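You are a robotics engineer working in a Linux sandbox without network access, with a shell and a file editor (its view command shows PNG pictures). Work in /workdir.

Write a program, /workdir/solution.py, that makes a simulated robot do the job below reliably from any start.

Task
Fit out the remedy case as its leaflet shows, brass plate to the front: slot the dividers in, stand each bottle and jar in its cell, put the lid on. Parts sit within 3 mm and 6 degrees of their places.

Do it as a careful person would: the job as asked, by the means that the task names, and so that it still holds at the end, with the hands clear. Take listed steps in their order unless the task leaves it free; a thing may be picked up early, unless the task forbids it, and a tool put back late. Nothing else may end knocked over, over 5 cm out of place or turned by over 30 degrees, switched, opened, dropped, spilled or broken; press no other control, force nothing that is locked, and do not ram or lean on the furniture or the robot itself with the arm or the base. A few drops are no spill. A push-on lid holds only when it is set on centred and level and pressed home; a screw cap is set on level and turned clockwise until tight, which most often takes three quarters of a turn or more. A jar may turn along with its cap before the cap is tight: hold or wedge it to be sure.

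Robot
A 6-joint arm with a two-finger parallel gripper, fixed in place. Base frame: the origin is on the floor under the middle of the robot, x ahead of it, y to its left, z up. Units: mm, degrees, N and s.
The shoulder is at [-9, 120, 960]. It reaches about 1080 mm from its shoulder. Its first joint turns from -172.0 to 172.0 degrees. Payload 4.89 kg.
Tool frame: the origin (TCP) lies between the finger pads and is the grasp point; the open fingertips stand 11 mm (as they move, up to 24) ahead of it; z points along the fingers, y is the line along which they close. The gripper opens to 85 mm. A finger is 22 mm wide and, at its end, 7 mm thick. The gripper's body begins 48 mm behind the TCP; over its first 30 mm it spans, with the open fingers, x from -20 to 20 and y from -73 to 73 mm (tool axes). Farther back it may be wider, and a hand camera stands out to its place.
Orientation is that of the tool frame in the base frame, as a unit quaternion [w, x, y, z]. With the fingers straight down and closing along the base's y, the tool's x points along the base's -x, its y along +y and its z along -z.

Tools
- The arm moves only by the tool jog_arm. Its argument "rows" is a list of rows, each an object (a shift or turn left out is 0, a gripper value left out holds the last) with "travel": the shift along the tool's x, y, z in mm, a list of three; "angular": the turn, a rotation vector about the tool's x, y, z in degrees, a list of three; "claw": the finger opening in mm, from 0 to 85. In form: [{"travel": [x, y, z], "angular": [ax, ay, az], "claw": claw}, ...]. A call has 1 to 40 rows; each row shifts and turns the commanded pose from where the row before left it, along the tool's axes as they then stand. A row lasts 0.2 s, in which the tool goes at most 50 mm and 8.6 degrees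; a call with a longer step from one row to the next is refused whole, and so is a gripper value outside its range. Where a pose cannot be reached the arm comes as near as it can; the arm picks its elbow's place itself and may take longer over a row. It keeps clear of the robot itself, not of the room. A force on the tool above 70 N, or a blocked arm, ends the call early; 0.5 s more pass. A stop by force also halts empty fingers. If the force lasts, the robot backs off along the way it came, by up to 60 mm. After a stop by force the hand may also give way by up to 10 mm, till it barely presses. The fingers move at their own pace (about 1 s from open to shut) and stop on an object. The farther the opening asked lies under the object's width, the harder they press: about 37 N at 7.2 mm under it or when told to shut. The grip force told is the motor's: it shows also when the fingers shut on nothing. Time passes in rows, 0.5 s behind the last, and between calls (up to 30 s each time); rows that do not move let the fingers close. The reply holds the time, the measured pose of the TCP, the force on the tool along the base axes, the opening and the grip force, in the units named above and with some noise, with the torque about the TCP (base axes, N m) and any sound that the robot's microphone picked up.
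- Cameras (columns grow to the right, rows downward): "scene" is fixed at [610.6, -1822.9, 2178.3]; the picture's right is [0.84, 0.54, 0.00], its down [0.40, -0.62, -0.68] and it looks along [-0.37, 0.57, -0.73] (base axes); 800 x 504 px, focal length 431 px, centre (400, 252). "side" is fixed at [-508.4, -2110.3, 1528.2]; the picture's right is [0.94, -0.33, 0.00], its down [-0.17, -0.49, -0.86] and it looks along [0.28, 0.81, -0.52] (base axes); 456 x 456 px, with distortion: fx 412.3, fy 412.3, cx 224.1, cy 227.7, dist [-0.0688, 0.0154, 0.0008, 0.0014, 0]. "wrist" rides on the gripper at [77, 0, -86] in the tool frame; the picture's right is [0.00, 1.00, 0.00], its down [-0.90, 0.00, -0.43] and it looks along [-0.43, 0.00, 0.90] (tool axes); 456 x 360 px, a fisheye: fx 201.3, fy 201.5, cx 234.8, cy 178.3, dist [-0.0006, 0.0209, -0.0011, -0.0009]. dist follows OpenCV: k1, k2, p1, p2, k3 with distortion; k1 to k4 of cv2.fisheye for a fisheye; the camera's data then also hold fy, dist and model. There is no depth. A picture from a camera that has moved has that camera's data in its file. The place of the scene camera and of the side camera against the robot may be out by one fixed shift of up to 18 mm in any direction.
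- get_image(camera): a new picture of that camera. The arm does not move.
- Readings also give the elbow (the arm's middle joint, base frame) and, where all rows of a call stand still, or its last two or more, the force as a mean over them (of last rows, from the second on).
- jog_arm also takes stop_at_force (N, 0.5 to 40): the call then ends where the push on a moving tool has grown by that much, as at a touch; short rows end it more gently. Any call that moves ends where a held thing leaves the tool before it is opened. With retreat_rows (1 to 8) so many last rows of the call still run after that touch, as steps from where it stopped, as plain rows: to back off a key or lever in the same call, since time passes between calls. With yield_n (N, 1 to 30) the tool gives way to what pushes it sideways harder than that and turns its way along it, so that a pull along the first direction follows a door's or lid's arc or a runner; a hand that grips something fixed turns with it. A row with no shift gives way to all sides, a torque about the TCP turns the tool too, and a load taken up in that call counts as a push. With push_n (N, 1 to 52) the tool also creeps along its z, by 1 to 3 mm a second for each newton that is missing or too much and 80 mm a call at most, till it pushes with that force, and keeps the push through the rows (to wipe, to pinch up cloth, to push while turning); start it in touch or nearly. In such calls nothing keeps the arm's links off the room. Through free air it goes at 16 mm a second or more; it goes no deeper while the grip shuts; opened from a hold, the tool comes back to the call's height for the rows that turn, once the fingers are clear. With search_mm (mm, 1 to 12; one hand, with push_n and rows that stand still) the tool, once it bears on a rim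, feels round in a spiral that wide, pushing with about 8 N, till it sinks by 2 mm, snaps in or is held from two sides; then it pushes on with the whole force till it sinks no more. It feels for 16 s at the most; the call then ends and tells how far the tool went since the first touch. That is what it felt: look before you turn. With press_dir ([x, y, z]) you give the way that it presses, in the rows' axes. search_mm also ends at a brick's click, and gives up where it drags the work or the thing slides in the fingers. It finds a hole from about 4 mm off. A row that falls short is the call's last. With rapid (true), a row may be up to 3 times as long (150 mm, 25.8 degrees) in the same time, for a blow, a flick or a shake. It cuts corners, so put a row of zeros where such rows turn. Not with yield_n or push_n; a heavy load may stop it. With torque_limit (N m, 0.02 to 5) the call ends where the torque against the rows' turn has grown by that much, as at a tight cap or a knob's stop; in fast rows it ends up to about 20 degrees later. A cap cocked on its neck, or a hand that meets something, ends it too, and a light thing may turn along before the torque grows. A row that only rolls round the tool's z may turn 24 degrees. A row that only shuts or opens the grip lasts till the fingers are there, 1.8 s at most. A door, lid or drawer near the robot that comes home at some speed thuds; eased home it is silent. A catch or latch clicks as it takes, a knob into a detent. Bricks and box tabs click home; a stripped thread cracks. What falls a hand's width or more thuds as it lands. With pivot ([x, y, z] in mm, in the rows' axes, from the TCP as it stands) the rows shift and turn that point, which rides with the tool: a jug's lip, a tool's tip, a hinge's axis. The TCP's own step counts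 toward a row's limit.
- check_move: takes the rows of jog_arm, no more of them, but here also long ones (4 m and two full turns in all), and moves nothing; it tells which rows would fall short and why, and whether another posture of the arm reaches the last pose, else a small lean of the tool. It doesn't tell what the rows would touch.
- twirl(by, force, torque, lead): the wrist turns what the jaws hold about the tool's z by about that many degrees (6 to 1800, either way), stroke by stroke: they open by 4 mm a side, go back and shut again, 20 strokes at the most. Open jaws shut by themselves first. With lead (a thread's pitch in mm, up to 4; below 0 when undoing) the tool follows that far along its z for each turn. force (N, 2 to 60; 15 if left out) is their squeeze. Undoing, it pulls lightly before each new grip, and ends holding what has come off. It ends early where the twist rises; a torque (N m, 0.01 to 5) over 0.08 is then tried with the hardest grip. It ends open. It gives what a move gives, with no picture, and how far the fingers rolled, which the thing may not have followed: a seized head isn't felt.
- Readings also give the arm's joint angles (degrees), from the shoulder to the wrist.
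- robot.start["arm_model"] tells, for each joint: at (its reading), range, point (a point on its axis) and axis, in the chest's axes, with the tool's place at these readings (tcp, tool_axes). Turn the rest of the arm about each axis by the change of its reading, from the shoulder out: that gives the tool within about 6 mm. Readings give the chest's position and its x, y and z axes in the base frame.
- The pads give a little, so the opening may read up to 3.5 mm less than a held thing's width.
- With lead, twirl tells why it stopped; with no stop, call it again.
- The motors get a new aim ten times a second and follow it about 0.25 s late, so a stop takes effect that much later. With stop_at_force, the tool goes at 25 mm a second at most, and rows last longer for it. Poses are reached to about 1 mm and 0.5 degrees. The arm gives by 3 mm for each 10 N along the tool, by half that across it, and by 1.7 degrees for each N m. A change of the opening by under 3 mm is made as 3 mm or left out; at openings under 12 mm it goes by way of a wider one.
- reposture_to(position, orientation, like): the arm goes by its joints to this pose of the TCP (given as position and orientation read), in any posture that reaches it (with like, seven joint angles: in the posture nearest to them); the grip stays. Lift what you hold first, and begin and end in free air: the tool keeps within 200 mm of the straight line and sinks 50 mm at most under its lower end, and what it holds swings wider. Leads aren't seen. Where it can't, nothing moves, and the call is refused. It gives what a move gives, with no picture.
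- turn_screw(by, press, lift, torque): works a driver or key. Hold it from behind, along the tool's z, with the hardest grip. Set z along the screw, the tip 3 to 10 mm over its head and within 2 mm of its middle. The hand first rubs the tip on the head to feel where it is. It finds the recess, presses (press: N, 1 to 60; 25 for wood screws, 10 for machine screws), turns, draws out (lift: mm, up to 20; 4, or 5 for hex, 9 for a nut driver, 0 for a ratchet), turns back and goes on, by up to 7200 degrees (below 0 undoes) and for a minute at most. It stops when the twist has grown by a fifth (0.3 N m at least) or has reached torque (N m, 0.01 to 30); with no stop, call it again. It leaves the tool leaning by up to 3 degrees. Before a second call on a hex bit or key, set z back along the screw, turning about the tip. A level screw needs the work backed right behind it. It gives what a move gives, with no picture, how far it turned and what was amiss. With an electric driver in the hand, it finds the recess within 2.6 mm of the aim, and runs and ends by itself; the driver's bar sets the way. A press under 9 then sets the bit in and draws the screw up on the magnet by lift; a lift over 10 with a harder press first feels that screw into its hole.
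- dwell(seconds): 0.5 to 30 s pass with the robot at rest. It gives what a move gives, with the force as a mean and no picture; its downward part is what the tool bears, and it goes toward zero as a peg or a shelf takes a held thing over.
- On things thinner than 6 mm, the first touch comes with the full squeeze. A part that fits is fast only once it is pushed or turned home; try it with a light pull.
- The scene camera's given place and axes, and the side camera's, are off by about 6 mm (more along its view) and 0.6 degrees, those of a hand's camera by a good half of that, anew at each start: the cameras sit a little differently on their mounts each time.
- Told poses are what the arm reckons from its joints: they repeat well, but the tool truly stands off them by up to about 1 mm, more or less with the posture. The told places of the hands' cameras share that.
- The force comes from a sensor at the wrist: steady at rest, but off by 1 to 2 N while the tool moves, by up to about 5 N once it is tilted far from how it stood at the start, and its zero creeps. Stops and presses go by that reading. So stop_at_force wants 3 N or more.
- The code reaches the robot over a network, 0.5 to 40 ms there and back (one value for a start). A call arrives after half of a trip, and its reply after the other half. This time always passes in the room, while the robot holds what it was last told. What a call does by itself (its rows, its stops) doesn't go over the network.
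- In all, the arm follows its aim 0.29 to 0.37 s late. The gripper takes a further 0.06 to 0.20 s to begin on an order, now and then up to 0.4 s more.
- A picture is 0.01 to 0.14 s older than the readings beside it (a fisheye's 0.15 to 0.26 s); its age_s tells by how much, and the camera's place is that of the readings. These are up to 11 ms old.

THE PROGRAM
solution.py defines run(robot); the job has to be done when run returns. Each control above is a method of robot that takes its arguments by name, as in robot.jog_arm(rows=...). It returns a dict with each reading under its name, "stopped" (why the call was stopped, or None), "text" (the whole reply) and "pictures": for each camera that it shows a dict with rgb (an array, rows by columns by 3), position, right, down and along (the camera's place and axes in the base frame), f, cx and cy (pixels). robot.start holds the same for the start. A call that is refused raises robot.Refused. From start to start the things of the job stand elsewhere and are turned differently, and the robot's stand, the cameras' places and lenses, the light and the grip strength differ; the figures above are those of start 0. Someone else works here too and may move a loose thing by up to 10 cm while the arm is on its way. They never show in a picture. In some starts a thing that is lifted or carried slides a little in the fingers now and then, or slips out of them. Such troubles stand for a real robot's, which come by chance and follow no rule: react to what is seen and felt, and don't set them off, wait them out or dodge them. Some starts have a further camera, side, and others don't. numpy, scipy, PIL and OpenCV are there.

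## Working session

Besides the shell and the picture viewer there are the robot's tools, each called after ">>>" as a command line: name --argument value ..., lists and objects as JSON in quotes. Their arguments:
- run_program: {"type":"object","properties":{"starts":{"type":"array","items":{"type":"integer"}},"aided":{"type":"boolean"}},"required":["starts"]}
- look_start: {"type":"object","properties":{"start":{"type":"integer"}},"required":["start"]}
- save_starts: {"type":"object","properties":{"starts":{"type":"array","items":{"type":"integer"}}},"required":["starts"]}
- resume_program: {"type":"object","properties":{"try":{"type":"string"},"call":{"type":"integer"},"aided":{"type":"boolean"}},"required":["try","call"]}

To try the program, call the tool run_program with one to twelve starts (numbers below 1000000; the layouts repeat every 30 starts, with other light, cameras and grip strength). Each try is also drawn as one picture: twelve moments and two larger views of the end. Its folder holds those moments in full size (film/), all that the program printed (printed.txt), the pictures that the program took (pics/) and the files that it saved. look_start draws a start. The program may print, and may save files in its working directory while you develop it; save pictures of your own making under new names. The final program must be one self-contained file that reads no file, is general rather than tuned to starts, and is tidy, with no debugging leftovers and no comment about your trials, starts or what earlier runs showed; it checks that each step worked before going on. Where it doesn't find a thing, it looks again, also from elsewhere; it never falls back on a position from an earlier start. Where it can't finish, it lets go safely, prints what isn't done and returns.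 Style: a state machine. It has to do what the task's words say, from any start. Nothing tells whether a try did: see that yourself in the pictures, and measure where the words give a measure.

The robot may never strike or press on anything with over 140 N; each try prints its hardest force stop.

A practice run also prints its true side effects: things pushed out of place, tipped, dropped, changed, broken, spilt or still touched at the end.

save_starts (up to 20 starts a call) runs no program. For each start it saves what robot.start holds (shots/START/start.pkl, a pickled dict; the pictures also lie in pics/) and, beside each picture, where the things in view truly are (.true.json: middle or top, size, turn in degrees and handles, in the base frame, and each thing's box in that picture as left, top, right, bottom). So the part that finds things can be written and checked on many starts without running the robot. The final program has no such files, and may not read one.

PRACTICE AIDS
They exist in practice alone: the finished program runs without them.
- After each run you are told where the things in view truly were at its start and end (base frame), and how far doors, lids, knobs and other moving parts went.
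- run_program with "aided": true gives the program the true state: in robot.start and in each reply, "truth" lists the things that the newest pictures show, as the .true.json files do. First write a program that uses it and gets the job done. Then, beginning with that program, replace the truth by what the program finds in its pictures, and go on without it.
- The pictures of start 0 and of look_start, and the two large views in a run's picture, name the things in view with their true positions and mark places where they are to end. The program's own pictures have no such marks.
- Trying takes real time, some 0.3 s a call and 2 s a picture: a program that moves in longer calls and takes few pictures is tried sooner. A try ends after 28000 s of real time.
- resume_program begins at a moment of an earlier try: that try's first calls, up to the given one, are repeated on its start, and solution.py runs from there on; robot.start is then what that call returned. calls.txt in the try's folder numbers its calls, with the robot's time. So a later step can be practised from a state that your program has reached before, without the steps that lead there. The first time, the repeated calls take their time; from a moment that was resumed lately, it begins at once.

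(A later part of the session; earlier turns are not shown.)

>>> run_program --starts '[34,35,36,37,39,41,42,44,45,46,47,48]' --aided true

```text
start 34: the program ran to its end; ended at 442 s after 505 calls; force stops 0; side effects: none; picture: runs/016_start34/film.png
truly, at the start (base frame, mm): short divider middle [954.0, 218.0, 775.0], turned -104.0 degrees; short divider middle [944.0, 179.0, 775.0], turned -104.0 degrees; short divider middle [934.0, 140.0, 775.0], turned -104.0 degrees; short divider middle [925.0, 101.0, 775.0], turned -104.0 degrees; long divider middle [1029.0, 137.0, 775.0], turned -104.0 degrees; hawthorn tincture bottle middle [694.0, -202.0, 791.0], turned -104.0 degrees; valerian tincture bottle middle [795.0, 212.0, 791.0], turned 37.0 degrees; arnica tincture bottle middle [711.0, -343.0, 791.0], turned -106.0 degrees; thyme tincture bottle middle [830.0, 94.0, 791.0], turned -104.0 degrees; yarrow tincture bottle middle [656.0, -378.0, 791.0], turned -104.0 degrees; corked violet jar middle [819.0, 297.0, 792.0], turned -118.0 degrees; corked marigold jar middle [724.0, -395.0, 792.0], turned -104.0 degrees; corked sage jar middle [692.0, -275.0, 792.0], turned 132.0 degrees; corked rose jar middle [778.0, 133.0, 792.0], turned -104.0 degrees; corked linden jar middle [755.0, -248.0, 792.0], turned -104.0 degrees; case lid middle [870.0, -344.0, 796.0], turned -104.0 degrees
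truly, at the end (base frame, mm): short divider middle [859.0, -16.0, 782.0], turned -104.0 degrees; short divider middle [849.0, -55.0, 782.0], turned -103.0 degrees; short divider middle [839.0, -94.0, 782.0], turned -103.0 degrees; short divider middle [830.0, -132.0, 782.0], turned -103.0 degrees; long divider middle [1023.0, 137.0, 786.0], turned -104.0 degrees; hawthorn tincture bottle middle [694.0, -202.0, 791.0], turned -104.0 degrees; valerian tincture bottle middle [795.0, 212.0, 791.0], turned 37.0 degrees; arnica tincture bottle middle [711.0, -343.0, 791.0], turned -106.0 degrees; thyme tincture bottle middle [830.0, 94.0, 791.0], turned -104.0 degrees; yarrow tincture bottle middle [656.0, -378.0, 791.0], turned -104.0 degrees; corked violet jar middle [819.0, 297.0, 792.0], turned -118.0 degrees; corked marigold jar middle [724.0, -395.0, 792.0], turned -104.0 degrees; corked sage jar middle [692.0, -275.0, 792.0], turned 132.0 degrees; corked rose jar middle [778.0, 133.0, 792.0], turned -104.0 degrees; corked linden jar middle [755.0, -248.0, 792.0], turned -104.0 degrees; case lid middle [870.0, -344.0, 796.0], turned -104.0 degrees
long divider: the part slipped out of the fingers
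long divider: it did not go in
long divider: it did not go in
long divider: it did not go in
long divider: the part slipped out of the fingers
long divider: it is not where it was
long divider: it is not where it was
long divider: it is not where it was
long divider: it is not where it was
long divider: it is not where it was
long divider: it is not where it was
long divider: it is not where it was
Not done: long divider, hawthorn bottle, valerian bottle, arnica bottle, thyme bottle, yarrow bottle, violet jar, marigold jar, sage jar, rose jar, linden jar, lid

start 35: the program ran to its end; ended at 703 s after 599 calls; force stops 0; side effects: none; picture: runs/016_start35/film.png
truly, at the start (base frame, mm): short divider middle [810.0, 262.0, 775.0], turned -96.0 degrees; short divider middle [806.0, 223.0, 775.0], turned -96.0 degrees; short divider middle [801.0, 183.0, 775.0], turned -96.0 degrees; short divider middle [796.0, 143.0, 775.0], turned -96.0 degrees; long divider middle [896.0, 192.0, 775.0], turned -96.0 degrees; hawthorn tincture bottle middle [608.0, -188.0, 791.0], turned -96.0 degrees; valerian tincture bottle middle [659.0, 219.0, 791.0], turned -96.0 degrees; arnica tincture bottle middle [685.0, -308.0, 791.0], turned -97.0 degrees; thyme tincture bottle middle [711.0, 139.0, 791.0], turned 144.0 degrees; yarrow tincture bottle middle [593.0, -367.0, 791.0], turned -96.0 degrees; corked violet jar middle [669.0, 308.0, 792.0], turned -96.0 degrees; corked marigold jar middle [653.0, -390.0, 792.0], turned 47.0 degrees; corked sage jar middle [606.0, -248.0, 792.0], turned -96.0 degrees; corked rose jar middle [647.0, 155.0, 792.0], turned -96.0 degrees; corked linden jar middle [680.0, -241.0, 792.0], turned 70.0 degrees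; case lid middle [801.0, -305.0, 796.0], turned -96.0 degrees
truly, at the end (base frame, mm): short divider middle [745.0, 19.0, 782.0], turned -96.0 degrees; short divider middle [737.0, -61.0, 782.0], turned -95.0 degrees; short divider middle [732.0, -101.0, 782.0], turned -95.0 degrees; long divider middle [738.0, -41.0, 782.0], turned -96.0 degrees; hawthorn tincture bottle middle [767.0, 36.0, 801.0], turned -96.0 degrees; valerian tincture bottle middle [762.0, -3.0, 801.0], turned -97.0 degrees; arnica tincture bottle middle [759.0, -43.0, 801.0], turned -97.0 degrees; thyme tincture bottle middle [755.0, -83.0, 801.0], turned 144.0 degrees; yarrow tincture bottle middle [751.0, -122.0, 801.0], turned -97.0 degrees; corked violet jar middle [726.0, 40.0, 802.0], turned -97.0 degrees; corked marigold jar middle [722.0, 2.0, 802.0], turned 47.0 degrees; corked sage jar middle [719.0, -39.0, 802.0], turned -97.0 degrees; corked rose jar middle [715.0, -79.0, 802.0], turned -97.0 degrees; corked linden jar middle [711.0, -118.0, 802.0], turned 70.0 degrees; case lid middle [738.0, -41.0, 844.0], turned -96.0 degrees; remedy case middle [738.0, -41.0, 780.0], turned -96.0 degrees
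The case is fitted out and its lid is on.

start 36: the program ran to its end; ended at 755 s after 625 calls; force stops 0; side effects: none; picture: runs/016_start36/film.png
truly, at the start (base frame, mm): short divider middle [875.0, 229.0, 775.0], turned -100.0 degrees; short divider middle [868.0, 189.0, 775.0], turned -100.0 degrees; short divider middle [861.0, 150.0, 775.0], turned -100.0 degrees; short divider middle [854.0, 110.0, 775.0], turned -100.0 degrees; long divider middle [956.0, 153.0, 775.0], turned -100.0 degrees; hawthorn tincture bottle middle [645.0, -208.0, 791.0], turned -100.0 degrees; valerian tincture bottle middle [722.0, 195.0, 791.0], turned -100.0 degrees; arnica tincture bottle middle [693.0, -338.0, 791.0], turned -100.0 degrees; thyme tincture bottle middle [760.0, 97.0, 791.0], turned -100.0 degrees; yarrow tincture bottle middle [618.0, -386.0, 791.0], turned -100.0 degrees; corked violet jar middle [754.0, 280.0, 792.0], turned -178.0 degrees; corked marigold jar middle [671.0, -400.0, 792.0], turned -104.0 degrees; corked sage jar middle [639.0, -268.0, 792.0], turned -100.0 degrees; corked rose jar middle [706.0, 132.0, 792.0], turned -100.0 degrees; corked linden jar middle [718.0, -239.0, 792.0], turned 153.0 degrees; case lid middle [830.0, -337.0, 796.0], turned -100.0 degrees
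truly, at the end (base frame, mm): short divider middle [782.0, -90.0, 782.0], turned -101.0 degrees; long divider middle [785.0, -71.0, 782.0], turned -101.0 degrees; hawthorn tincture bottle middle [821.0, 5.0, 801.0], turned -101.0 degrees; valerian tincture bottle middle [813.0, -35.0, 801.0], turned -100.0 degrees; arnica tincture bottle middle [806.0, -74.0, 801.0], turned -100.0 degrees; thyme tincture bottle middle [798.0, -113.0, 801.0], turned -100.0 degrees; yarrow tincture bottle middle [791.0, -153.0, 801.0], turned -100.0 degrees; corked violet jar middle [781.0, 12.0, 802.0], turned -178.0 degrees; corked marigold jar middle [773.0, -26.0, 802.0], turned -104.0 degrees; corked sage jar middle [766.0, -66.0, 802.0], turned -100.0 degrees; corked rose jar middle [759.0, -106.0, 802.0], turned -100.0 degrees; corked linden jar middle [751.0, -145.0, 802.0], turned 153.0 degrees; case lid middle [786.0, -70.0, 844.0], turned -100.0 degrees; remedy case middle [785.0, -70.0, 780.0], turned -100.0 degrees; cream work board middle [786.0, -70.0, 753.0], turned -100.0 degrees; remedy case leaflet middle [1098.0, -120.0, 873.0], turned -98.0 degrees
long divider: it did not go in
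The case is fitted out and its lid is on.

start 37: the program ran to its end; ended at 741 s after 617 calls; force stops 0; side effects: none; picture: runs/016_start37/film.png
truly, at the start (base frame, mm): short divider middle [703.0, 460.0, 775.0], turned -82.0 degrees; short divider middle [709.0, 421.0, 775.0], turned -82.0 degrees; short divider middle [715.0, 381.0, 775.0], turned -82.0 degrees; short divider middle [721.0, 342.0, 775.0], turned -82.0 degrees; long divider middle [804.0, 415.0, 775.0], turned -82.0 degrees; hawthorn tincture bottle middle [623.0, -26.0, 791.0], turned -82.0 degrees; valerian tincture bottle middle [568.0, 380.0, 791.0], turned -82.0 degrees; arnica tincture bottle middle [710.0, -135.0, 791.0], turned -82.0 degrees; thyme tincture bottle middle [636.0, 299.0, 791.0], turned -82.0 degrees; yarrow tincture bottle middle [654.0, -204.0, 791.0], turned -82.0 degrees; corked violet jar middle [555.0, 469.0, 792.0], turned -82.0 degrees; corked marigold jar middle [707.0, -192.0, 792.0], turned 58.0 degrees; corked sage jar middle [637.0, -85.0, 792.0], turned -82.0 degrees; corked rose jar middle [573.0, 315.0, 792.0], turned -82.0 degrees; corked linden jar middle [707.0, -63.0, 792.0], turned -148.0 degrees; case lid middle [840.0, -91.0, 796.0], turned -82.0 degrees
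truly, at the end (base frame, mm): short divider middle [720.0, 88.0, 782.0], turned -82.0 degrees; long divider middle [712.0, 148.0, 782.0], turned -83.0 degrees; hawthorn tincture bottle middle [723.0, 229.0, 801.0], turned -82.0 degrees; valerian tincture bottle middle [727.0, 190.0, 801.0], turned -81.0 degrees; arnica tincture bottle middle [733.0, 151.0, 801.0], turned -82.0 degrees; thyme tincture bottle middle [736.0, 111.0, 801.0], turned -82.0 degrees; yarrow tincture bottle middle [742.0, 71.0, 801.0], turned -82.0 degrees; corked violet jar middle [683.0, 225.0, 802.0], turned -82.0 degrees; corked marigold jar middle [688.0, 185.0, 802.0], turned 59.0 degrees; corked sage jar middle [692.0, 146.0, 802.0], turned -82.0 degrees; corked rose jar middle [697.0, 106.0, 802.0], turned -82.0 degrees; corked linden jar middle [703.0, 66.0, 802.0], turned -148.0 degrees; case lid middle [712.0, 148.0, 844.0], turned -83.0 degrees; remedy case middle [712.0, 148.0, 780.0], turned -82.0 degrees; cream work board middle [713.0, 149.0, 753.0], turned -82.0 degrees; remedy case leaflet middle [1050.0, 125.0, 873.0], turned -82.0 degrees
The case is fitted out and its lid is on.

start 39: the program ran to its end; ended at 735 s after 656 calls; force stops 0; side effects: none; picture: runs/016_start39/film.png
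truly, at the start (base frame, mm): short divider middle [942.0, 146.0, 775.0], turned -105.0 degrees; short divider middle [912.0, 30.0, 775.0], turned -105.0 degrees; long divider middle [1017.0, 64.0, 775.0], turned -105.0 degrees; hawthorn tincture bottle middle [677.0, -270.0, 791.0], turned -105.0 degrees; valerian tincture bottle middle [787.0, 125.0, 791.0], turned -105.0 degrees; arnica tincture bottle middle [715.0, -404.0, 791.0], turned -105.0 degrees; thyme tincture bottle middle [817.0, 24.0, 791.0], turned -105.0 degrees; yarrow tincture bottle middle [636.0, -446.0, 791.0], turned -105.0 degrees; corked violet jar middle [820.0, 181.0, 792.0], turned 76.0 degrees; corked marigold jar middle [704.0, -464.0, 792.0], turned -105.0 degrees; corked sage jar middle [667.0, -330.0, 792.0], turned -105.0 degrees; corked rose jar middle [765.0, 63.0, 792.0], turned -105.0 degrees; corked linden jar middle [738.0, -317.0, 792.0], turned -105.0 degrees; case lid middle [852.0, -414.0, 796.0], turned -105.0 degrees
truly, at the end (base frame, mm): long divider middle [828.0, -144.0, 782.0], turned -104.0 degrees; hawthorn tincture bottle middle [868.0, -72.0, 801.0], turned -105.0 degrees; arnica tincture bottle middle [848.0, -150.0, 801.0], turned -105.0 degrees; thyme tincture bottle middle [838.0, -190.0, 801.0], turned -105.0 degrees; yarrow tincture bottle middle [829.0, -227.0, 801.0], turned -105.0 degrees; corked marigold jar middle [819.0, -103.0, 802.0], turned -105.0 degrees; corked sage jar middle [810.0, -140.0, 802.0], turned -105.0 degrees; corked rose jar middle [798.0, -179.0, 802.0], turned -105.0 degrees; corked linden jar middle [790.0, -218.0, 802.0], turned -105.0 degrees; case lid middle [828.0, -144.0, 844.0], turned -104.0 degrees; remedy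 case middle [828.0, -144.0, 780.0], turned -104.0 degrees; cream work board middle [829.0, -145.0, 753.0], turned -105.0 degrees; remedy case leaflet middle [1103.0, -288.0, 873.0], turned -109.0 degrees
The case is fitted out and its lid is on.

start 41: the program ran to its end; ended at 732 s after 611 calls; force stops 0; side effects: none; picture: runs/016_start41/film.png
truly, at the start (base frame, mm): short divider middle [613.0, 557.0, 775.0], turned -78.0 degrees; short divider middle [622.0, 517.0, 775.0], turned -78.0 degrees; short divider middle [630.0, 478.0, 775.0], turned -78.0 degrees; short divider middle [639.0, 439.0, 775.0], turned -78.0 degrees; long divider middle [717.0, 518.0, 775.0], turned -78.0 degrees; hawthorn tincture bottle middle [586.0, 59.0, 791.0], turned -105.0 degrees; valerian tincture bottle middle [484.0, 467.0, 791.0], turned -78.0 degrees; arnica tincture bottle middle [651.0, -39.0, 791.0], turned -144.0 degrees; thyme tincture bottle middle [557.0, 391.0, 791.0], turned -78.0 degrees; yarrow tincture bottle middle [610.0, -109.0, 791.0], turned -78.0 degrees; corked violet jar middle [467.0, 531.0, 792.0], turned -142.0 degrees; corked marigold jar middle [667.0, -115.0, 792.0], turned 29.0 degrees; corked sage jar middle [580.0, -10.0, 792.0], turned 141.0 degrees; corked rose jar middle [493.0, 403.0, 792.0], turned -78.0 degrees; corked linden jar middle [641.0, 51.0, 792.0], turned -78.0 degrees; case lid middle [787.0, 16.0, 796.0], turned -78.0 degrees
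truly, at the end (base frame, mm): short divider middle [630.0, 304.0, 782.0], turned -78.0 degrees; short divider middle [656.0, 188.0, 782.0], turned -77.0 degrees; long divider middle [643.0, 246.0, 782.0], turned -77.0 degrees; hawthorn tincture bottle middle [645.0, 328.0, 801.0], turned -105.0 degrees; valerian tincture bottle middle [654.0, 290.0, 801.0], turned -78.0 degrees; arnica tincture bottle middle [664.0, 249.0, 801.0], turned -144.0 degrees; thyme tincture bottle middle [671.0, 211.0, 801.0], turned -78.0 degrees; yarrow tincture bottle middle [681.0, 172.0, 801.0], turned -78.0 degrees; corked violet jar middle [606.0, 319.0, 802.0], turned -141.0 degrees; corked marigold jar middle [615.0, 280.0, 802.0], turned 29.0 degrees; corked sage jar middle [625.0, 241.0, 802.0], turned 141.0 degrees; corked rose jar middle [633.0, 202.0, 802.0], turned -78.0 degrees; corked linden jar middle [641.0, 164.0, 802.0], turned -78.0 degrees; case lid middle [644.0, 246.0, 844.0], turned -78.0 degrees; remedy case middle [643.0, 246.0, 780.0], turned -78.0 degrees; cream work board middle [645.0, 246.0, 753.0], turned -78.0 degrees
short divider 4: the part slipped out of the fingers
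The case is fitted out and its lid is on.

start 42: the program ran to its end; ended at 691 s after 610 calls; force stops 0; side effects: none; picture: runs/016_start42/film.png
truly, at the start (base frame, mm): short divider middle [733.0, 331.0, 775.0], turned -91.0 degrees; short divider middle [732.0, 291.0, 775.0], turned -91.0 degrees; short divider middle [732.0, 251.0, 775.0], turned -91.0 degrees; short divider middle [731.0, 211.0, 775.0], turned -91.0 degrees; long divider middle [825.0, 269.0, 775.0], turned -91.0 degrees; hawthorn tincture bottle middle [576.0, -137.0, 791.0], turned -91.0 degrees; valerian tincture bottle middle [605.0, 268.0, 791.0], turned -123.0 degrees; arnica tincture bottle middle [644.0, -258.0, 791.0], turned -91.0 degrees; thyme tincture bottle middle [641.0, 172.0, 791.0], turned -45.0 degrees; yarrow tincture bottle middle [578.0, -317.0, 791.0], turned -91.0 degrees; corked violet jar middle [588.0, 363.0, 792.0], turned -91.0 degrees; corked marigold jar middle [648.0, -318.0, 792.0], turned -91.0 degrees; corked sage jar middle [580.0, -197.0, 792.0], turned -91.0 degrees; corked rose jar middle [581.0, 208.0, 792.0], turned -91.0 degrees; corked linden jar middle [645.0, -168.0, 792.0], turned -91.0 degrees; case lid middle [779.0, -235.0, 796.0], turned -91.0 degrees
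truly, at the end (base frame, mm): short divider middle [692.0, 82.0, 782.0], turned -92.0 degrees; short divider middle [691.0, 2.0, 782.0], turned -91.0 degrees; short divider middle [690.0, -38.0, 782.0], turned -90.0 degrees; long divider middle [691.0, 22.0, 782.0], turned -91.0 degrees; hawthorn tincture bottle middle [712.0, 101.0, 801.0], turned -91.0 degrees; arnica tincture bottle middle [712.0, 20.0, 801.0], turned -90.0 degrees; thyme tincture bottle middle [709.0, -18.0, 801.0], turned -45.0 degrees; yarrow tincture bottle middle [710.0, -58.0, 801.0], turned -91.0 degrees; corked violet jar middle [672.0, 103.0, 802.0], turned -91.0 degrees; corked marigold jar middle [672.0, 62.0, 802.0], turned -91.0 degrees; corked sage jar middle [672.0, 22.0, 802.0], turned -91.0 degrees; corked rose jar middle [671.0, -18.0, 802.0], turned -91.0 degrees; corked linden jar middle [669.0, -57.0, 802.0], turned -91.0 degrees; case lid middle [691.0, 22.0, 844.0], turned -91.0 degrees; remedy case middle [691.0, 22.0, 780.0], turned -91.0 degrees; cream work board middle [693.0, 21.0, 753.0], turned -91.0 degrees
The case is fitted out and its lid is on.

start 44: the program ran to its end; ended at 712 s after 621 calls; force stops 0; side effects: none; picture: runs/016_start44/film.png
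truly, at the start (base frame, mm): short divider middle [734.0, 313.0, 775.0], turned -97.0 degrees; short divider middle [729.0, 274.0, 775.0], turned -97.0 degrees; short divider middle [724.0, 234.0, 775.0], turned -97.0 degrees; short divider middle [719.0, 194.0, 775.0], turned -97.0 degrees; long divider middle [819.0, 243.0, 775.0], turned -97.0 degrees; hawthorn tincture bottle middle [515.0, -137.0, 791.0], turned 17.0 degrees; valerian tincture bottle middle [583.0, 271.0, 791.0], turned -97.0 degrees; arnica tincture bottle middle [585.0, -249.0, 791.0], turned -29.0 degrees; thyme tincture bottle middle [626.0, 175.0, 791.0], turned -97.0 degrees; yarrow tincture bottle middle [511.0, -314.0, 791.0], turned -97.0 degrees; corked violet jar middle [594.0, 361.0, 792.0], turned -97.0 degrees; corked marigold jar middle [581.0, -323.0, 792.0], turned -97.0 degrees; corked sage jar middle [526.0, -195.0, 792.0], turned -97.0 degrees; corked rose jar middle [570.0, 207.0, 792.0], turned -97.0 degrees; corked linden jar middle [594.0, -173.0, 792.0], turned -97.0 degrees; case lid middle [720.0, -254.0, 796.0], turned -97.0 degrees
truly, at the end (base frame, mm): short divider middle [669.0, 69.0, 782.0], turned -97.0 degrees; short divider middle [664.0, 30.0, 782.0], turned -97.0 degrees; short divider middle [659.0, -10.0, 782.0], turned -97.0 degrees; short divider middle [653.0, -50.0, 782.0], turned -97.0 degrees; long divider middle [661.0, 9.0, 782.0], turned -97.0 degrees; hawthorn tincture bottle middle [692.0, 85.0, 801.0], turned 17.0 degrees; valerian tincture bottle middle [686.0, 46.0, 801.0], turned -97.0 degrees; arnica tincture bottle middle [681.0, 7.0, 801.0], turned -29.0 degrees; thyme tincture bottle middle [675.0, -32.0, 801.0], turned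 -97.0 degrees; yarrow tincture bottle middle [671.0, -73.0, 801.0], turned -97.0 degrees; corked violet jar middle [651.0, 93.0, 802.0], turned -97.0 degrees; corked marigold jar middle [647.0, 53.0, 802.0], turned -97.0 degrees; corked sage jar middle [641.0, 12.0, 802.0], turned -97.0 degrees; corked rose jar middle [636.0, -28.0, 802.0], turned -97.0 degrees; corked linden jar middle [632.0, -67.0, 802.0], turned -96.0 degrees; case lid middle [661.0, 10.0, 844.0], turned -97.0 degrees
The case is fitted out and its lid is on.

start 45: the program ran to its end; ended at 735 s after 628 calls; force stops 0; side effects: none; picture: runs/016_start45/film.png
truly, at the start (base frame, mm): short divider middle [644.0, 664.0, 775.0], turned -77.0 degrees; short divider middle [653.0, 625.0, 775.0], turned -77.0 degrees; short divider middle [662.0, 586.0, 775.0], turned -77.0 degrees; short divider middle [670.0, 547.0, 775.0], turned -77.0 degrees; long divider middle [748.0, 626.0, 775.0], turned -77.0 degrees; hawthorn tincture bottle middle [600.0, 173.0, 791.0], turned -77.0 degrees; valerian tincture bottle middle [516.0, 574.0, 791.0], turned -77.0 degrees; arnica tincture bottle middle [694.0, 71.0, 791.0], turned -77.0 degrees; thyme tincture bottle middle [602.0, 504.0, 791.0], turned 107.0 degrees; yarrow tincture bottle middle [653.0, 18.0, 791.0], turned 17.0 degrees; corked violet jar middle [496.0, 662.0, 792.0], turned -77.0 degrees; corked marigold jar middle [712.0, 13.0, 792.0], turned -77.0 degrees; corked sage jar middle [618.0, 115.0, 792.0], turned -77.0 degrees; corked rose jar middle [525.0, 510.0, 792.0], turned -77.0 degrees; corked linden jar middle [681.0, 143.0, 792.0], turned 19.0 degrees; case lid middle [821.0, 125.0, 796.0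], turned -77.0 degrees
truly, at the end (base frame, mm): long divider middle [675.0, 353.0, 782.0], turned -77.0 degrees; hawthorn tincture bottle middle [677.0, 436.0, 801.0], turned -77.0 degrees; arnica tincture bottle middle [695.0, 358.0, 801.0], turned -78.0 degrees; thyme tincture bottle middle [703.0, 319.0, 801.0], turned 107.0 degrees; yarrow tincture bottle middle [712.0, 280.0, 801.0], turned 17.0 degrees; corked violet jar middle [638.0, 428.0, 802.0], turned -78.0 degrees; corked marigold jar middle [647.0, 388.0, 802.0], turned -77.0 degrees; corked sage jar middle [656.0, 351.0, 802.0], turned -77.0 degrees; corked rose jar middle [663.0, 310.0, 802.0], turned -77.0 degrees; case lid middle [675.0, 354.0, 844.0], turned -77.0 degrees; remedy case middle [675.0, 354.0, 780.0], turned -77.0 degrees; cream work board middle [677.0, 354.0, 753.0], turned -77.0 degrees; remedy case leaflet middle [1001.0, 282.0, 873.0], turned -77.0 degrees
The case is fitted out and its lid is on.

start 46: the program ran to its end; ended at 800 s after 679 calls; force stops 0; side effects: none; picture: runs/016_start46/film.png
truly, at the start (base frame, mm): short divider middle [809.0, 470.0, 775.0], turned -84.0 degrees; short divider middle [814.0, 431.0, 775.0], turned -84.0 degrees; short divider middle [818.0, 391.0, 775.0], turned -84.0 degrees; short divider middle [823.0, 351.0, 775.0], turned -84.0 degrees; long divider middle [908.0, 421.0, 775.0], turned -84.0 degrees; hawthorn tincture bottle middle [713.0, -13.0, 791.0], turned -84.0 degrees; valerian tincture bottle middle [672.0, 394.0, 791.0], turned -84.0 degrees; arnica tincture bottle middle [796.0, -125.0, 791.0], turned -84.0 degrees; thyme tincture bottle middle [737.0, 311.0, 791.0],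 turned -84.0 degrees; yarrow tincture bottle middle [738.0, -192.0, 791.0], turned -84.0 degrees; corked violet jar middle [658.0, 451.0, 792.0], turned 144.0 degrees; corked marigold jar middle [808.0, -184.0, 792.0], turned -84.0 degrees; corked sage jar middle [725.0, -73.0, 792.0], turned -84.0 degrees; corked rose jar middle [674.0, 329.0, 792.0], turned -84.0 degrees; corked linden jar middle [786.0, -35.0, 792.0], turned -84.0 degrees; case lid middle [927.0, -85.0, 796.0], turned -84.0 degrees
truly, at the end (base frame, mm): short divider middle [800.0, 217.0, 782.0], turned -83.0 degrees; short divider middle [814.0, 98.0, 782.0], turned -83.0 degrees; long divider middle [807.0, 158.0, 782.0], turned -83.0 degrees; hawthorn tincture bottle middle [817.0, 240.0, 801.0], turned -84.0 degrees; valerian tincture bottle middle [823.0, 201.0, 801.0], turned -84.0 degrees; arnica tincture bottle middle [827.0, 161.0, 801.0], turned -84.0 degrees; thyme tincture bottle middle [832.0, 120.0, 801.0], turned -84.0 degrees; yarrow tincture bottle middle [837.0, 80.0, 801.0], turned -84.0 degrees; corked violet jar middle [778.0, 234.0, 802.0], turned 144.0 degrees; corked marigold jar middle [782.0, 196.0, 802.0], turned -84.0 degrees; corked sage jar middle [787.0, 157.0, 802.0], turned -84.0 degrees; corked rose jar middle [792.0, 116.0, 802.0], turned -84.0 degrees; corked linden jar middle [796.0, 75.0, 802.0], turned -84.0 degrees; case lid middle [807.0, 158.0, 844.0], turned -83.0 degrees; remedy case middle [807.0, 158.0, 780.0], turned -83.0 degrees; cream work board middle [809.0, 158.0, 753.0], turned -84.0 degrees
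long divider: it did not go in
long divider: it did not go in
The case is fitted out and its lid is on.

start 47: the program ran to its end; ended at 693 s after 614 calls; force stops 0; side effects: none; picture: runs/016_start47/film.png
truly, at the start (base frame, mm): short divider middle [632.0, 566.0, 775.0], turned -83.0 degrees; short divider middle [637.0, 526.0, 775.0], turned -83.0 degrees; short divider middle [642.0, 487.0, 775.0], turned -83.0 degrees; short divider middle [647.0, 447.0, 775.0], turned -83.0 degrees; long divider middle [732.0, 518.0, 775.0], turned -83.0 degrees; hawthorn tincture bottle middle [540.0, 81.0, 791.0], turned -83.0 degrees; valerian tincture bottle middle [495.0, 489.0, 791.0], turned -83.0 degrees; arnica tincture bottle middle [642.0, -37.0, 791.0], turned 87.0 degrees; thyme tincture bottle middle [561.0, 406.0, 791.0], turned -83.0 degrees; yarrow tincture bottle middle [567.0, -97.0, 791.0], turned -83.0 degrees; corked violet jar middle [466.0, 568.0, 792.0], turned -159.0 degrees; corked marigold jar middle [636.0, -88.0, 792.0], turned -83.0 degrees; corked sage jar middle [552.0, 22.0, 792.0], turned -83.0 degrees; corked rose jar middle [498.0, 424.0, 792.0], turned -83.0 degrees; corked linden jar middle [613.0, 60.0, 792.0], turned -83.0 degrees; case lid middle [755.0, 12.0, 796.0], turned -83.0 degrees
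truly, at the end (base frame, mm): short divider middle [635.0, 235.0, 782.0], turned -83.0 degrees; long divider middle [632.0, 255.0, 782.0], turned -83.0 degrees; hawthorn tincture bottle middle [643.0, 337.0, 801.0], turned -83.0 degrees; valerian tincture bottle middle [647.0, 296.0, 801.0], turned -83.0 degrees; arnica tincture bottle middle [654.0, 258.0, 801.0], turned 57.0 degrees; thyme tincture bottle middle [657.0, 218.0, 801.0], turned -84.0 degrees; yarrow tincture bottle middle [662.0, 178.0, 801.0], turned -83.0 degrees; corked violet jar middle [602.0, 331.0, 802.0], turned -159.0 degrees; corked marigold jar middle [608.0, 291.0, 802.0], turned -84.0 degrees; corked sage jar middle [613.0, 252.0, 802.0], turned -83.0 degrees; corked rose jar middle [617.0, 213.0, 802.0], turned -83.0 degrees; corked linden jar middle [621.0, 172.0, 802.0], turned -87.0 degrees; case lid middle [632.0, 255.0, 844.0], turned -83.0 degrees; remedy case middle [632.0, 254.0, 780.0], turned -83.0 degrees; cream work board middle [635.0, 254.0, 753.0], turned -83.0 degrees; remedy case leaflet middle [972.0, 286.0, 873.0], turned -76.0 degrees
The case is fitted out and its lid is on.

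start 48: the program ran to its end; ended at 964 s after 821 calls; force stops 0; side effects: none; picture: runs/016_start48/film.png
truly, at the start (base frame, mm): short divider middle [663.0, 617.0, 775.0], turned -77.0 degrees; short divider middle [672.0, 578.0, 775.0], turned -77.0 degrees; short divider middle [681.0, 539.0, 775.0], turned -77.0 degrees; short divider middle [690.0, 500.0, 775.0], turned -77.0 degrees; long divider middle [767.0, 579.0, 775.0], turned -77.0 degrees; hawthorn tincture bottle middle [625.0, 125.0, 791.0], turned -77.0 degrees; valerian tincture bottle middle [535.0, 525.0, 791.0], turned -77.0 degrees; arnica tincture bottle middle [720.0, 24.0, 791.0], turned -77.0 degrees; thyme tincture bottle middle [610.0, 450.0, 791.0], turned -77.0 degrees; yarrow tincture bottle middle [671.0, -49.0, 791.0], turned -77.0 degrees; corked violet jar middle [515.0, 612.0, 792.0], turned -77.0 degrees; corked marigold jar middle [728.0, -33.0, 792.0], turned -139.0 degrees; corked sage jar middle [643.0, 67.0, 792.0], turned -77.0 degrees; corked rose jar middle [546.0, 460.0, 792.0], turned -77.0 degrees; corked linden jar middle [693.0, 91.0, 792.0], turned 169.0 degrees; case lid middle [846.0, 79.0, 796.0], turned -77.0 degrees
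truly, at the end (base frame, mm): long divider middle [696.0, 307.0, 782.0], turned -75.0 degrees; hawthorn tincture bottle middle [696.0, 389.0, 801.0], turned -77.0 degrees; valerian tincture bottle middle [705.0, 350.0, 801.0], turned -77.0 degrees; arnica tincture bottle middle [716.0, 312.0, 801.0], turned -77.0 degrees; thyme tincture bottle middle [726.0, 272.0, 801.0], turned -77.0 degrees; yarrow tincture bottle middle [737.0, 234.0, 801.0], turned -77.0 degrees; corked violet jar middle [656.0, 378.0, 802.0], turned -77.0 degrees; corked marigold jar middle [666.0, 341.0, 802.0], turned -139.0 degrees; corked sage jar middle [677.0, 301.0, 802.0], turned -77.0 degrees; corked rose jar middle [687.0, 264.0, 802.0], turned -77.0 degrees; corked linden jar middle [697.0, 224.0, 802.0], turned 169.0 degrees; case lid middle [696.0, 307.0, 844.0], turned -75.0 degrees; remedy case middle [696.0, 307.0, 780.0], turned -75.0 degrees; cream work board middle [700.0, 307.0, 753.0], turned -77.0 degrees; remedy case leaflet middle [1010.0, 382.0, 873.0], turned -71.0 degrees
short divider 3: the part slipped out of the fingers
short divider 3: it did not go in
short divider 4: it did not go in
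rose jar: it is not where it was
The case is fitted out and its lid is on.
```

```bash
cd /workdir; python src/summ.py 016 | sed 's/  */ /g' | cut -c1-150 | head -70; sed -n '/^pick long/,$p' runs/016_start34/dev.txt | grep -v "rim\|gap" | sed 's/  */ /g' | head -48
```

```text
== 016_start34 end t 440.9
 77 pick long divider t 244.3 ! Dropped t 253.4 in pick from pick [-0.5 -0.9 29.7]
 78 start_over long divider t 253.4 <- 
 86 insert long divider fit #39 [-2.9 0.2 0. 0. 0. 0. ] 0.73 true [ 3.1 -0.4 -1.4] tilt 0
 87 insert long divider t 271.4 NOTOUCH 5.0 [ 0.2 -1.1 1.2] [-0.1 4.1 3.6]
 90 draw_out long divider t 289.4 <- touch 5.0 short of aim [ 0.2 -1.1 47.8]
 94 regrip long divider t 298.1 <- 
 97 insert long divider fit #42 [-2.9 -0. 0. 0. 0. 0. ] 0.75 true [ 5. -0.3 1.1] tilt 0
 100 draw_out long divider t 328.9 <- touch 5.0 short of aim [0.1 1.5 7.9] F
 105 insert long divider fit #45 [-4.5 -0. 0. 0. 0. 0. ] 0.76 true [ 5.8 -0.3 0.9] tilt 1
 106 insert long divider t 337.8 NOTOUCH 5.0 [ 0. -0.5 1.3] [-0.8 4.1 3.7]
 109 draw_out long divider t 359.6 <- touch 5.0 short of aim [-0.3 -0.3 44.9] F
 113 regrip long divider t 368.3 <- 
 115 regrip long divider t 368.3 ! Dropped t 383.3 in regrip from pick [-6.9 1.7 74.7]
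 116 start_over long divider t 383.3 <- 
 118 locate long divider fit #48 [ 0. -2.8 0. 0. 0. 0.3] 0.78 true [ 2. -4.4 9.4] tilt 0
 122 locate long divider fit #52 [ 0. -2.6 0. 0. 0. 0.1] 0.73 true [ 1.8 -4.7 9.4] tilt 0
 126 locate long divider fit #56 [ 0. -2.9 0. 0. 0. 0.1] 0.77 true [ 1.7 -4.5 9.4] tilt 0
 130 locate long divider fit #60 [ 0. -2.6 0. 0. 0. -0.1] 0.84 true [ 1.9 -4.8 9.4] tilt 0
 134 locate long divider fit #64 [ 0. -2.8 0. 0. 0. -0.1] 0.77 true [ 1.9 -4.9 9.4] tilt 0
 138 locate long divider fit #68 [ 0. -2.2 0. 0. 0. 0. ] 0.74 true [ 1.8 -5.4 9.4] tilt 0
 142 locate long divider fit #72 [ 0. -3.1 0. 0. 0. -0. ] 0.84 true [ 1.9 -4.6 9.4] tilt 0
 143 give_up long divider t 440.9 <- 
== 016_start35 end t 697.5
 6 locate short divider 1 fit #12 [ 0. -1.2 0. 0. 0. -0.9] 0.78 true [-3.8 0.5 0.2] tilt 0
 7 locate short divider 1 fit #13 [0. 0.5 0. 0. 0. 0.9] 0.72 true [-3.8 0. 0.2] tilt 0
 8 locate short divider 1 fit #13 [ 0. -0.3 0. 0. 0. -0.8] 0.70 true [-3.8 0.3 0.2] tilt 0
== 016_start36 end t 750.1
 81 draw_out long divider t 264.0 <- touch 5.0 short of aim [0.2 0. 3. ]
 85 regrip long divider t 272.1 <- 
== 016_start37 end t 736.1
== 016_start39 end t 729.8
== 016_start41 end t 726.3
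 59 pick short divider 4 t 184.3 ! Dropped t 195.2 in pick from pick [-8.1 -7.9 85.5]
 60 start_over short divider 4 t 195.2 <- 
== 016_start42 end t 685.8
 39 locate short divider 3 fit #23 [ 0. -3.4 0. 0. 0. 0.1] 0.80 true [-1.5 4.5 -0. ] tilt 0
== 016_start44 end t 707.1
== 016_start45 end t 730.2
== 016_start46 end t 795.1
 81 draw_out long divider t 272.5 <- touch 5.0 short of aim [-0.4 0.8 0.8] F
 85 regrip long divider t 280.7 <- 
 91 draw_out long divider t 313.7 <- touch 5.0 short of aim [-0.3 0.7 5.8] F
 202 press violet jar t 600.1 <- 
== 016_start47 end t 687.7
== 016_start48 end t 958.5
 43 pick short divider 3 t 139.1 ! Dropped t 146.0 in pick from pick [-0.1 -0.2 29.7]
 44 start_over short divider 3 t 146.0 <- 
 55 draw_out short divider 3 t 182.8 <- touch 5.0 short of aim [ 0.6 0.7 34.4]
 59 regrip short divider 3 t 189.4 <- 
 78 insert short divider 4 fit #34 [-0.3 -0.1 0. 0. 0. 0. ] 0.85 true [-0.8 0.5 -2.2] tilt 3
 79 insert short divider 4 t 247.7 NOTOUCH 4.0 [ 0.8 0.3 -0.2] [ 4.4 -0.2 -0.1]
 82 draw_out short divider 4 t 267.0 <- touch 5.0 short of aim [-0.1 -0.2 35.3] F
 86 regrip short divider 4 t 273.7 <- 
 90 insert short divider 4 t 291.0 NOTOUCH 4.0 [ 1. 0. -0.2] [ 4. -0.7 -0.7]
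pick long divider t 244.3
 ! Dropped t 253.4 in pick from pick [-0.5 -0.9 29.7]
start_over long divider t 253.4
locate long divider t 256.1
 fit #37 [0. 0.1 0. 0. 0. 0.2] 0.73 true [ 0.4 -0.3 -1.6] tilt 0
 fit #38 [0. 0.2 0. 0. 0. 0. ] 0.83 true [ 0.4 -0.5 -1.6] tilt 0
 fit #38 [ 0. -0.1 0. 0. 0. -0. ] 0.76 true [ 0.4 -0.3 -1.6] tilt 0
 grip [48.7 0. 48.3] tilt 45
pick long divider t 264.2
insert long divider t 271.4
 fit #39 [-2.9 0.2 0. 0. 0. 0. ] 0.73 true [ 3.1 -0.4 -1.4] tilt 0
 NOTOUCH 5.0 [ 0.2 -1.1 1.2] [-0.1 4.1 3.6]
 touch 5.0 short of aim [ 0.2 -1.1 47.8] F [-0.5 2.2 2. ]
draw_out long divider t 289.4
 fit #41 case [ 0.1 0.4 0. 0. 0. -0.2] 0.74 
regrip long divider t 298.1
 touch 4.0 short of aim [ 0.2 -0.4 9. ] F [-0.2 2.3 1.8]
insert long divider t 313.6
 fit #42 [-2.9 -0. 0. 0. 0. 0. ] 0.75 true [ 5. -0.3 1.1] tilt 0
 touch 5.0 short of aim [0.1 1.5 7.9] F [-0.1 2.2 0.7]
draw_out long divider t 328.9
 fit #44 case [ 0. -0.2 0. 0. 0. -0.1] 0.66 
insert long divider t 337.8
 fit #45 [-4.5 -0. 0. 0. 0. 0. ] 0.76 true [ 5.8 -0.3 0.9] tilt 1
 NOTOUCH 5.0 [ 0. -0.5 1.3] [-0.8 4.1 3.7]
 touch 5.0 short of aim [-0.3 -0.3 44.9] F [-0.5 1.7 2.1]
draw_out long divider t 359.6
 fit #47 case [ 0.2 -0.1 0. 0. 0. 0.1] 0.72 
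regrip long divider t 368.3
 touch 4.0 short of aim [-0.3 0.1 7.9] F [0. 1.6 2.1]
 ! Dropped t 383.3 in regrip from pick [-6.9 1.7 74.7]
start_over long divider t 383.3
locate long divider t 385.2
 fit #48 [ 0. -2.8 0. 0. 0. 0.3] 0.78 true [ 2. -4.4 9.4] tilt 0
search long divider t 387.7
 long [ 1.8 -7.3 9.4] 
locate long divider t 393.8
 fit #52 [ 0. -2.6 0. 0. 0. 0.1] 0.73 true [ 1.8 -4.7 9.4] tilt 0
search long divider t 395.8
 long [ 1.7 -7.4 9.4] 
locate long divider t 401.9
 fit #56 [ 0. -2.9 0. 0. 0. 0.1] 0.77 true [ 1.7 -4.5 9.4] tilt 0
search long divider t 403.8
 long [ 1.9 -7.4 9.4] 
locate long divider t 409.9
 fit #60 [ 0. -2.6 0. 0. 0. -0.1] 0.84 true [ 1.9 -4.8 9.4] tilt 0
search long divider t 411.9
 long [ 1.9 -7.6 9.4] 
```

```bash
cd /workdir; ls; ls src runs | head -80; wc -l src/*.py; cat src/a_head.py src/b_geom.py src/e_arm.py
```

```text
dev
pics
runs
shots
solution.py
src
start0
v
runs:
002_start1
003_start2
004_start2
005_start2
006_start2
007_start2
008_start2
009_start2
010_start0
010_start1
010_start10
010_start11
010_start13
010_start3
010_start4
010_start5
010_start6
010_start7
010_start8
010_start9
011_start13
012_start0
012_start13
013_start0
013_start1
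014_start10
014_start11
014_start12
014_start16
014_start2
014_start3
014_start4
014_start5
014_start6
014_start7
014_start8
014_start9
015_start7
016_start34
016_start35
016_start36
016_start37
016_start39
016_start41
016_start42
016_start44
016_start45
016_start46
016_start47
016_start48

src:
a_head.py
b_geom.py
c_vision.py
cals.pkl
cals.py
d_things.py
e_arm.py
f_parts.py
g_job.py
lib.py
mk.sh
summ.py
t_c1.py
t_c2.py
t_c3.py
t_c4.py
t_cal.py
t_case.py
t_dims.py
t_dims2.py
t_dims3.py
t_h.py
t_h2.py
t_l1.py
t_l2.py
t_p1.py
t_prof.py
   16 src/a_head.py
   52 src/b_geom.py
  247 src/c_vision.py
    9 src/cals.py
  234 src/d_things.py
  134 src/e_arm.py
  195 src/f_parts.py
  365 src/g_job.py
   26 src/lib.py
   22 src/summ.py
    8 src/t_c1.py
   18 src/t_c2.py
   27 src/t_c3.py
   25 src/t_c4.py
   12 src/t_cal.py
   11 src/t_case.py
   22 src/t_dims.py
   32 src/t_dims2.py
   19 src/t_dims3.py
   29 src/t_h.py
    9 src/t_h2.py
    9 src/t_l1.py
   13 src/t_l2.py
   14 src/t_p1.py
   14 src/t_prof.py
   15 src/t_r.py
   13 src/t_scan.py
   11 src/t_v1.py
   28 src/t_v2.py
   15 src/t_v3.py
   12 src/t_v4.py
   28 src/t_v5.py
   24 src/t_v6.py
   30 src/t_v7.py
   79 src/x_dev.py
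    9 src/x_peek.py
   18 src/x_reach.py
 1844 total
"""Fit out the remedy case: short dividers, long divider, bottles, jars, lid.

Everything is found with the wrist camera, by matching known outlines to the edges in its pictures.
Poses are 4 x 4 matrices in the base frame; units are mm, degrees and N. A thing's own frame has its
origin in the middle of its underside, z up. The case's x points from its brass plate to its back.
"""
from dataclasses import dataclass
from operator import itemgetter

import cv2
import numpy as np
from numpy.linalg import inv, norm
from scipy import ndimage
from scipy.optimize import least_squares, linear_sum_assignment
from scipy.spatial.transform import Rotation


# ---------------------------------------------------------------------------------------------- poses

X, Y, Z = np.eye(3)
first = itemgetter(0)


def frame(at=(0, 0, 0), yaw=0.0, pitch=0.0, roll=0.0):
    pose = np.eye(4)
    pose[:3, :3] = Rotation.from_euler('ZYX', [yaw, pitch, roll], degrees=True).as_matrix()
    pose[:3, 3] = at
    return pose


def nudge(step):
    """The pose for a shift and a rotation vector, given as six numbers."""
    pose = frame(step[:3])
    pose[:3, :3] = Rotation.from_rotvec(step[3:6], degrees=True).as_matrix()
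    return pose


def difference(start, end):
    """Shift and rotation vector that lead from one pose to another, in the first one's axes."""
    step = inv(start) @ end
    return np.r_[step[:3, 3], Rotation.from_matrix(step[:3, :3]).as_rotvec(degrees=True)]


def carry(pose, points):
    return np.asarray(points, float) @ pose[:3, :3].T + pose[:3, 3]


def origin(pose):
    return pose[:3, 3]


def heading(pose):
    return np.degrees(np.arctan2(-pose[0, 1], pose[1, 1]))


def raised(pose, by):
    return frame(by * Z) @ pose


def gap(one, other):
    """Level distance between two poses."""
    return norm(origin(one)[:2] - origin(other)[:2])


def hand(at, yaw=0.0, tilt=0.0, roll=0.0):
    """Tool pose with the fingers down. A positive tilt lowers the camera's side."""
    return frame(at, yaw, -tilt, roll) @ np.diag([-1.0, 1.0, -1.0, 1.0])


# ------------------------------------------------------------------------------------------------ arm

TIP = 24.0                                   # the shut fingertips stand this far ahead of the TCP
CAMERA = np.array([77.0, 0.0, -86.0])        # place of the wrist camera in the tool frame
HAND_CORNERS = np.array([(x, y, TIP) for x in (-11, 11) for y in (-30, 30)]
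                        + [(x, y, -48) for x in (-20, 20) for y in (-73, 73)]
                        + [(105, y, -66) for y in (-25, 25)])
HEADROOM = 104.0                             # over the mat, clear of all that stands on it till the lid is on


class Trouble(Exception):
    """A step did not work out."""


class Dropped(Trouble):
    """The held part has left the fingers."""


class Missing(Trouble):
    """A thing is not where it was expected."""


class Stuck(Trouble):
    """A part that was let go in the case is not home."""


def drawn_back(pose, by):
    """The pose, shifted toward the robot."""
    return frame(-by * np.r_[origin(pose)[:2], 0] / norm(origin(pose)[:2])) @ pose


class Arm:
    """Moves the tool along straight lines between poses and takes pictures."""

    def __init__(self, robot):
        self.robot = robot
        self.note(robot.start)
        self.aim = self.pose                # the commanded pose, from which rows are counted
        self.correction = np.zeros(6)       # of the camera's told place, in its own axes
        self.table = 750.0
        self.headroom = HEADROOM
        self.load = np.zeros((0, 3))        # corners of the held part in the tool frame

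    def note(self, reply):
        self.pose = frame(reply['position'])
        self.pose[:3, :3] = Rotation.from_quat(np.roll(reply['orientation'], -1)).as_matrix()
        self.opening = reply['opening']

    def rows(self, way, step, turn=8.0):
        rows, start = [], self.aim
        for end in way:
            change = difference(start, end)
            count = int(np.ceil(max(norm(change[:3]) / step, norm(change[3:]) / turn) - 1e-4))
            for i in range(count):
                part = difference(nudge(change * i / count), nudge(change * (i + 1) / count))
                rows.append({'travel': part[:3].tolist(), 'angular': part[3:].tolist()})
            start = end
        return rows or [{}]

    def reaches(self, *way):
        rows = self.rows(way, 400.0, 60.0)
        return 'every row is in reach' in self.robot.check_move(rows=rows)['text']

    def move(self, *way, step=40.0, turn=8.0, touch=None, opening=None, rest=0):
        """Go through the poses, at most step mm a row. With touch, stop at that force and tell whether it came."""
        rows = self.rows(way, step, turn) + [{}] * rest
        if opening is not None:
            rows[0] = dict(rows[0], claw=opening)
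        for done in range(0, len(rows), 40):
            reply = self.robot.jog_arm(rows=rows[done:done + 40], **({'stop_at_force': touch} if touch else {}))
            self.note(reply)
            stopped = reply['stopped'] or next((key for key in reply if key.startswith('out of reach')), None)
            if stopped:
                self.aim = self.pose
                if 'left the tool' in stopped:
                    raise Dropped('the part slipped out of the fingers')
                if 'as much as was asked' in stopped:
                    return True
                raise Trouble(stopped)
        self.aim = way[-1]
        lag = difference(self.aim, self.pose)
        if not touch and (norm(lag[:3]) > 1.2 or norm(lag[3:]) > 0.7):
            self.aim = self.pose
        return False

    def settle(self, pose):
        """Take up what the arm falls short of a pose in free air."""
        for _ in range(4):
            lag = difference(pose, self.pose)
            if abs(lag[:3]).max() < 0.4 and abs(lag[3:]).max() < 0.3:
                break
            self.aim = self.aim @ nudge(0.7 * lag * (abs(lag) > 0.2))
            self.move(pose)

    def grip(self, opening):
        self.note(self.robot.jog_arm(rows=[{'claw': opening}]))

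    def clear(self, pose):
        """The pose, raised as far as it takes to pass over everything with the hand and what it holds."""
        lowest = carry(pose, np.vstack([HAND_CORNERS, self.load]))[:, 2].min()
        return raised(pose, max(0.0, self.table + self.headroom - lowest))

    def route(self, pose, *beyond):
        """A way over everything to the place above a pose, from which the further poses are in reach; or None."""
        change = difference(self.aim, pose)
        for detour in (0.0, 70.0):
            way = [self.clear(self.aim @ nudge(change * share)) for share in (0, 0.25, 0.5, 0.75, 1)]
            way[1:4] = [drawn_back(each, detour) for each in way[1:4]]
            if self.reaches(*way, *beyond):
                return way
        return None

    def travel(self, pose, **options):
        way = self.route(pose)
        if way is None:
            raise Trouble('there is no way to a pose')
        self.move(*way, **options)

    def picture(self):
        return View(self.robot.get_image(camera='wrist')['pictures']['wrist'], self.pose, self.correction)

    def look(self, at, distance, yaw, tilt=0.0, roll=0.0, opening=None):
        """Picture of a point, along the fingers. Where that is out of reach, the hand leans back toward the robot."""
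        outward = np.r_[at[:2], 0] / norm(at[:2])
        for lean in (0, 8, 16, 24, 32, 42):
            pose = nudge(np.r_[at, lean * np.cross(outward, Z)]) @ hand((0, 0, 0), yaw, tilt, roll)
            pose = pose @ frame(-CAMERA - distance * Z)
            way = self.route(pose)
            if way:
                self.move(*way, opening=opening, rest=1)
                return self.picture()
        raise Trouble('no viewpoint is in reach')
```

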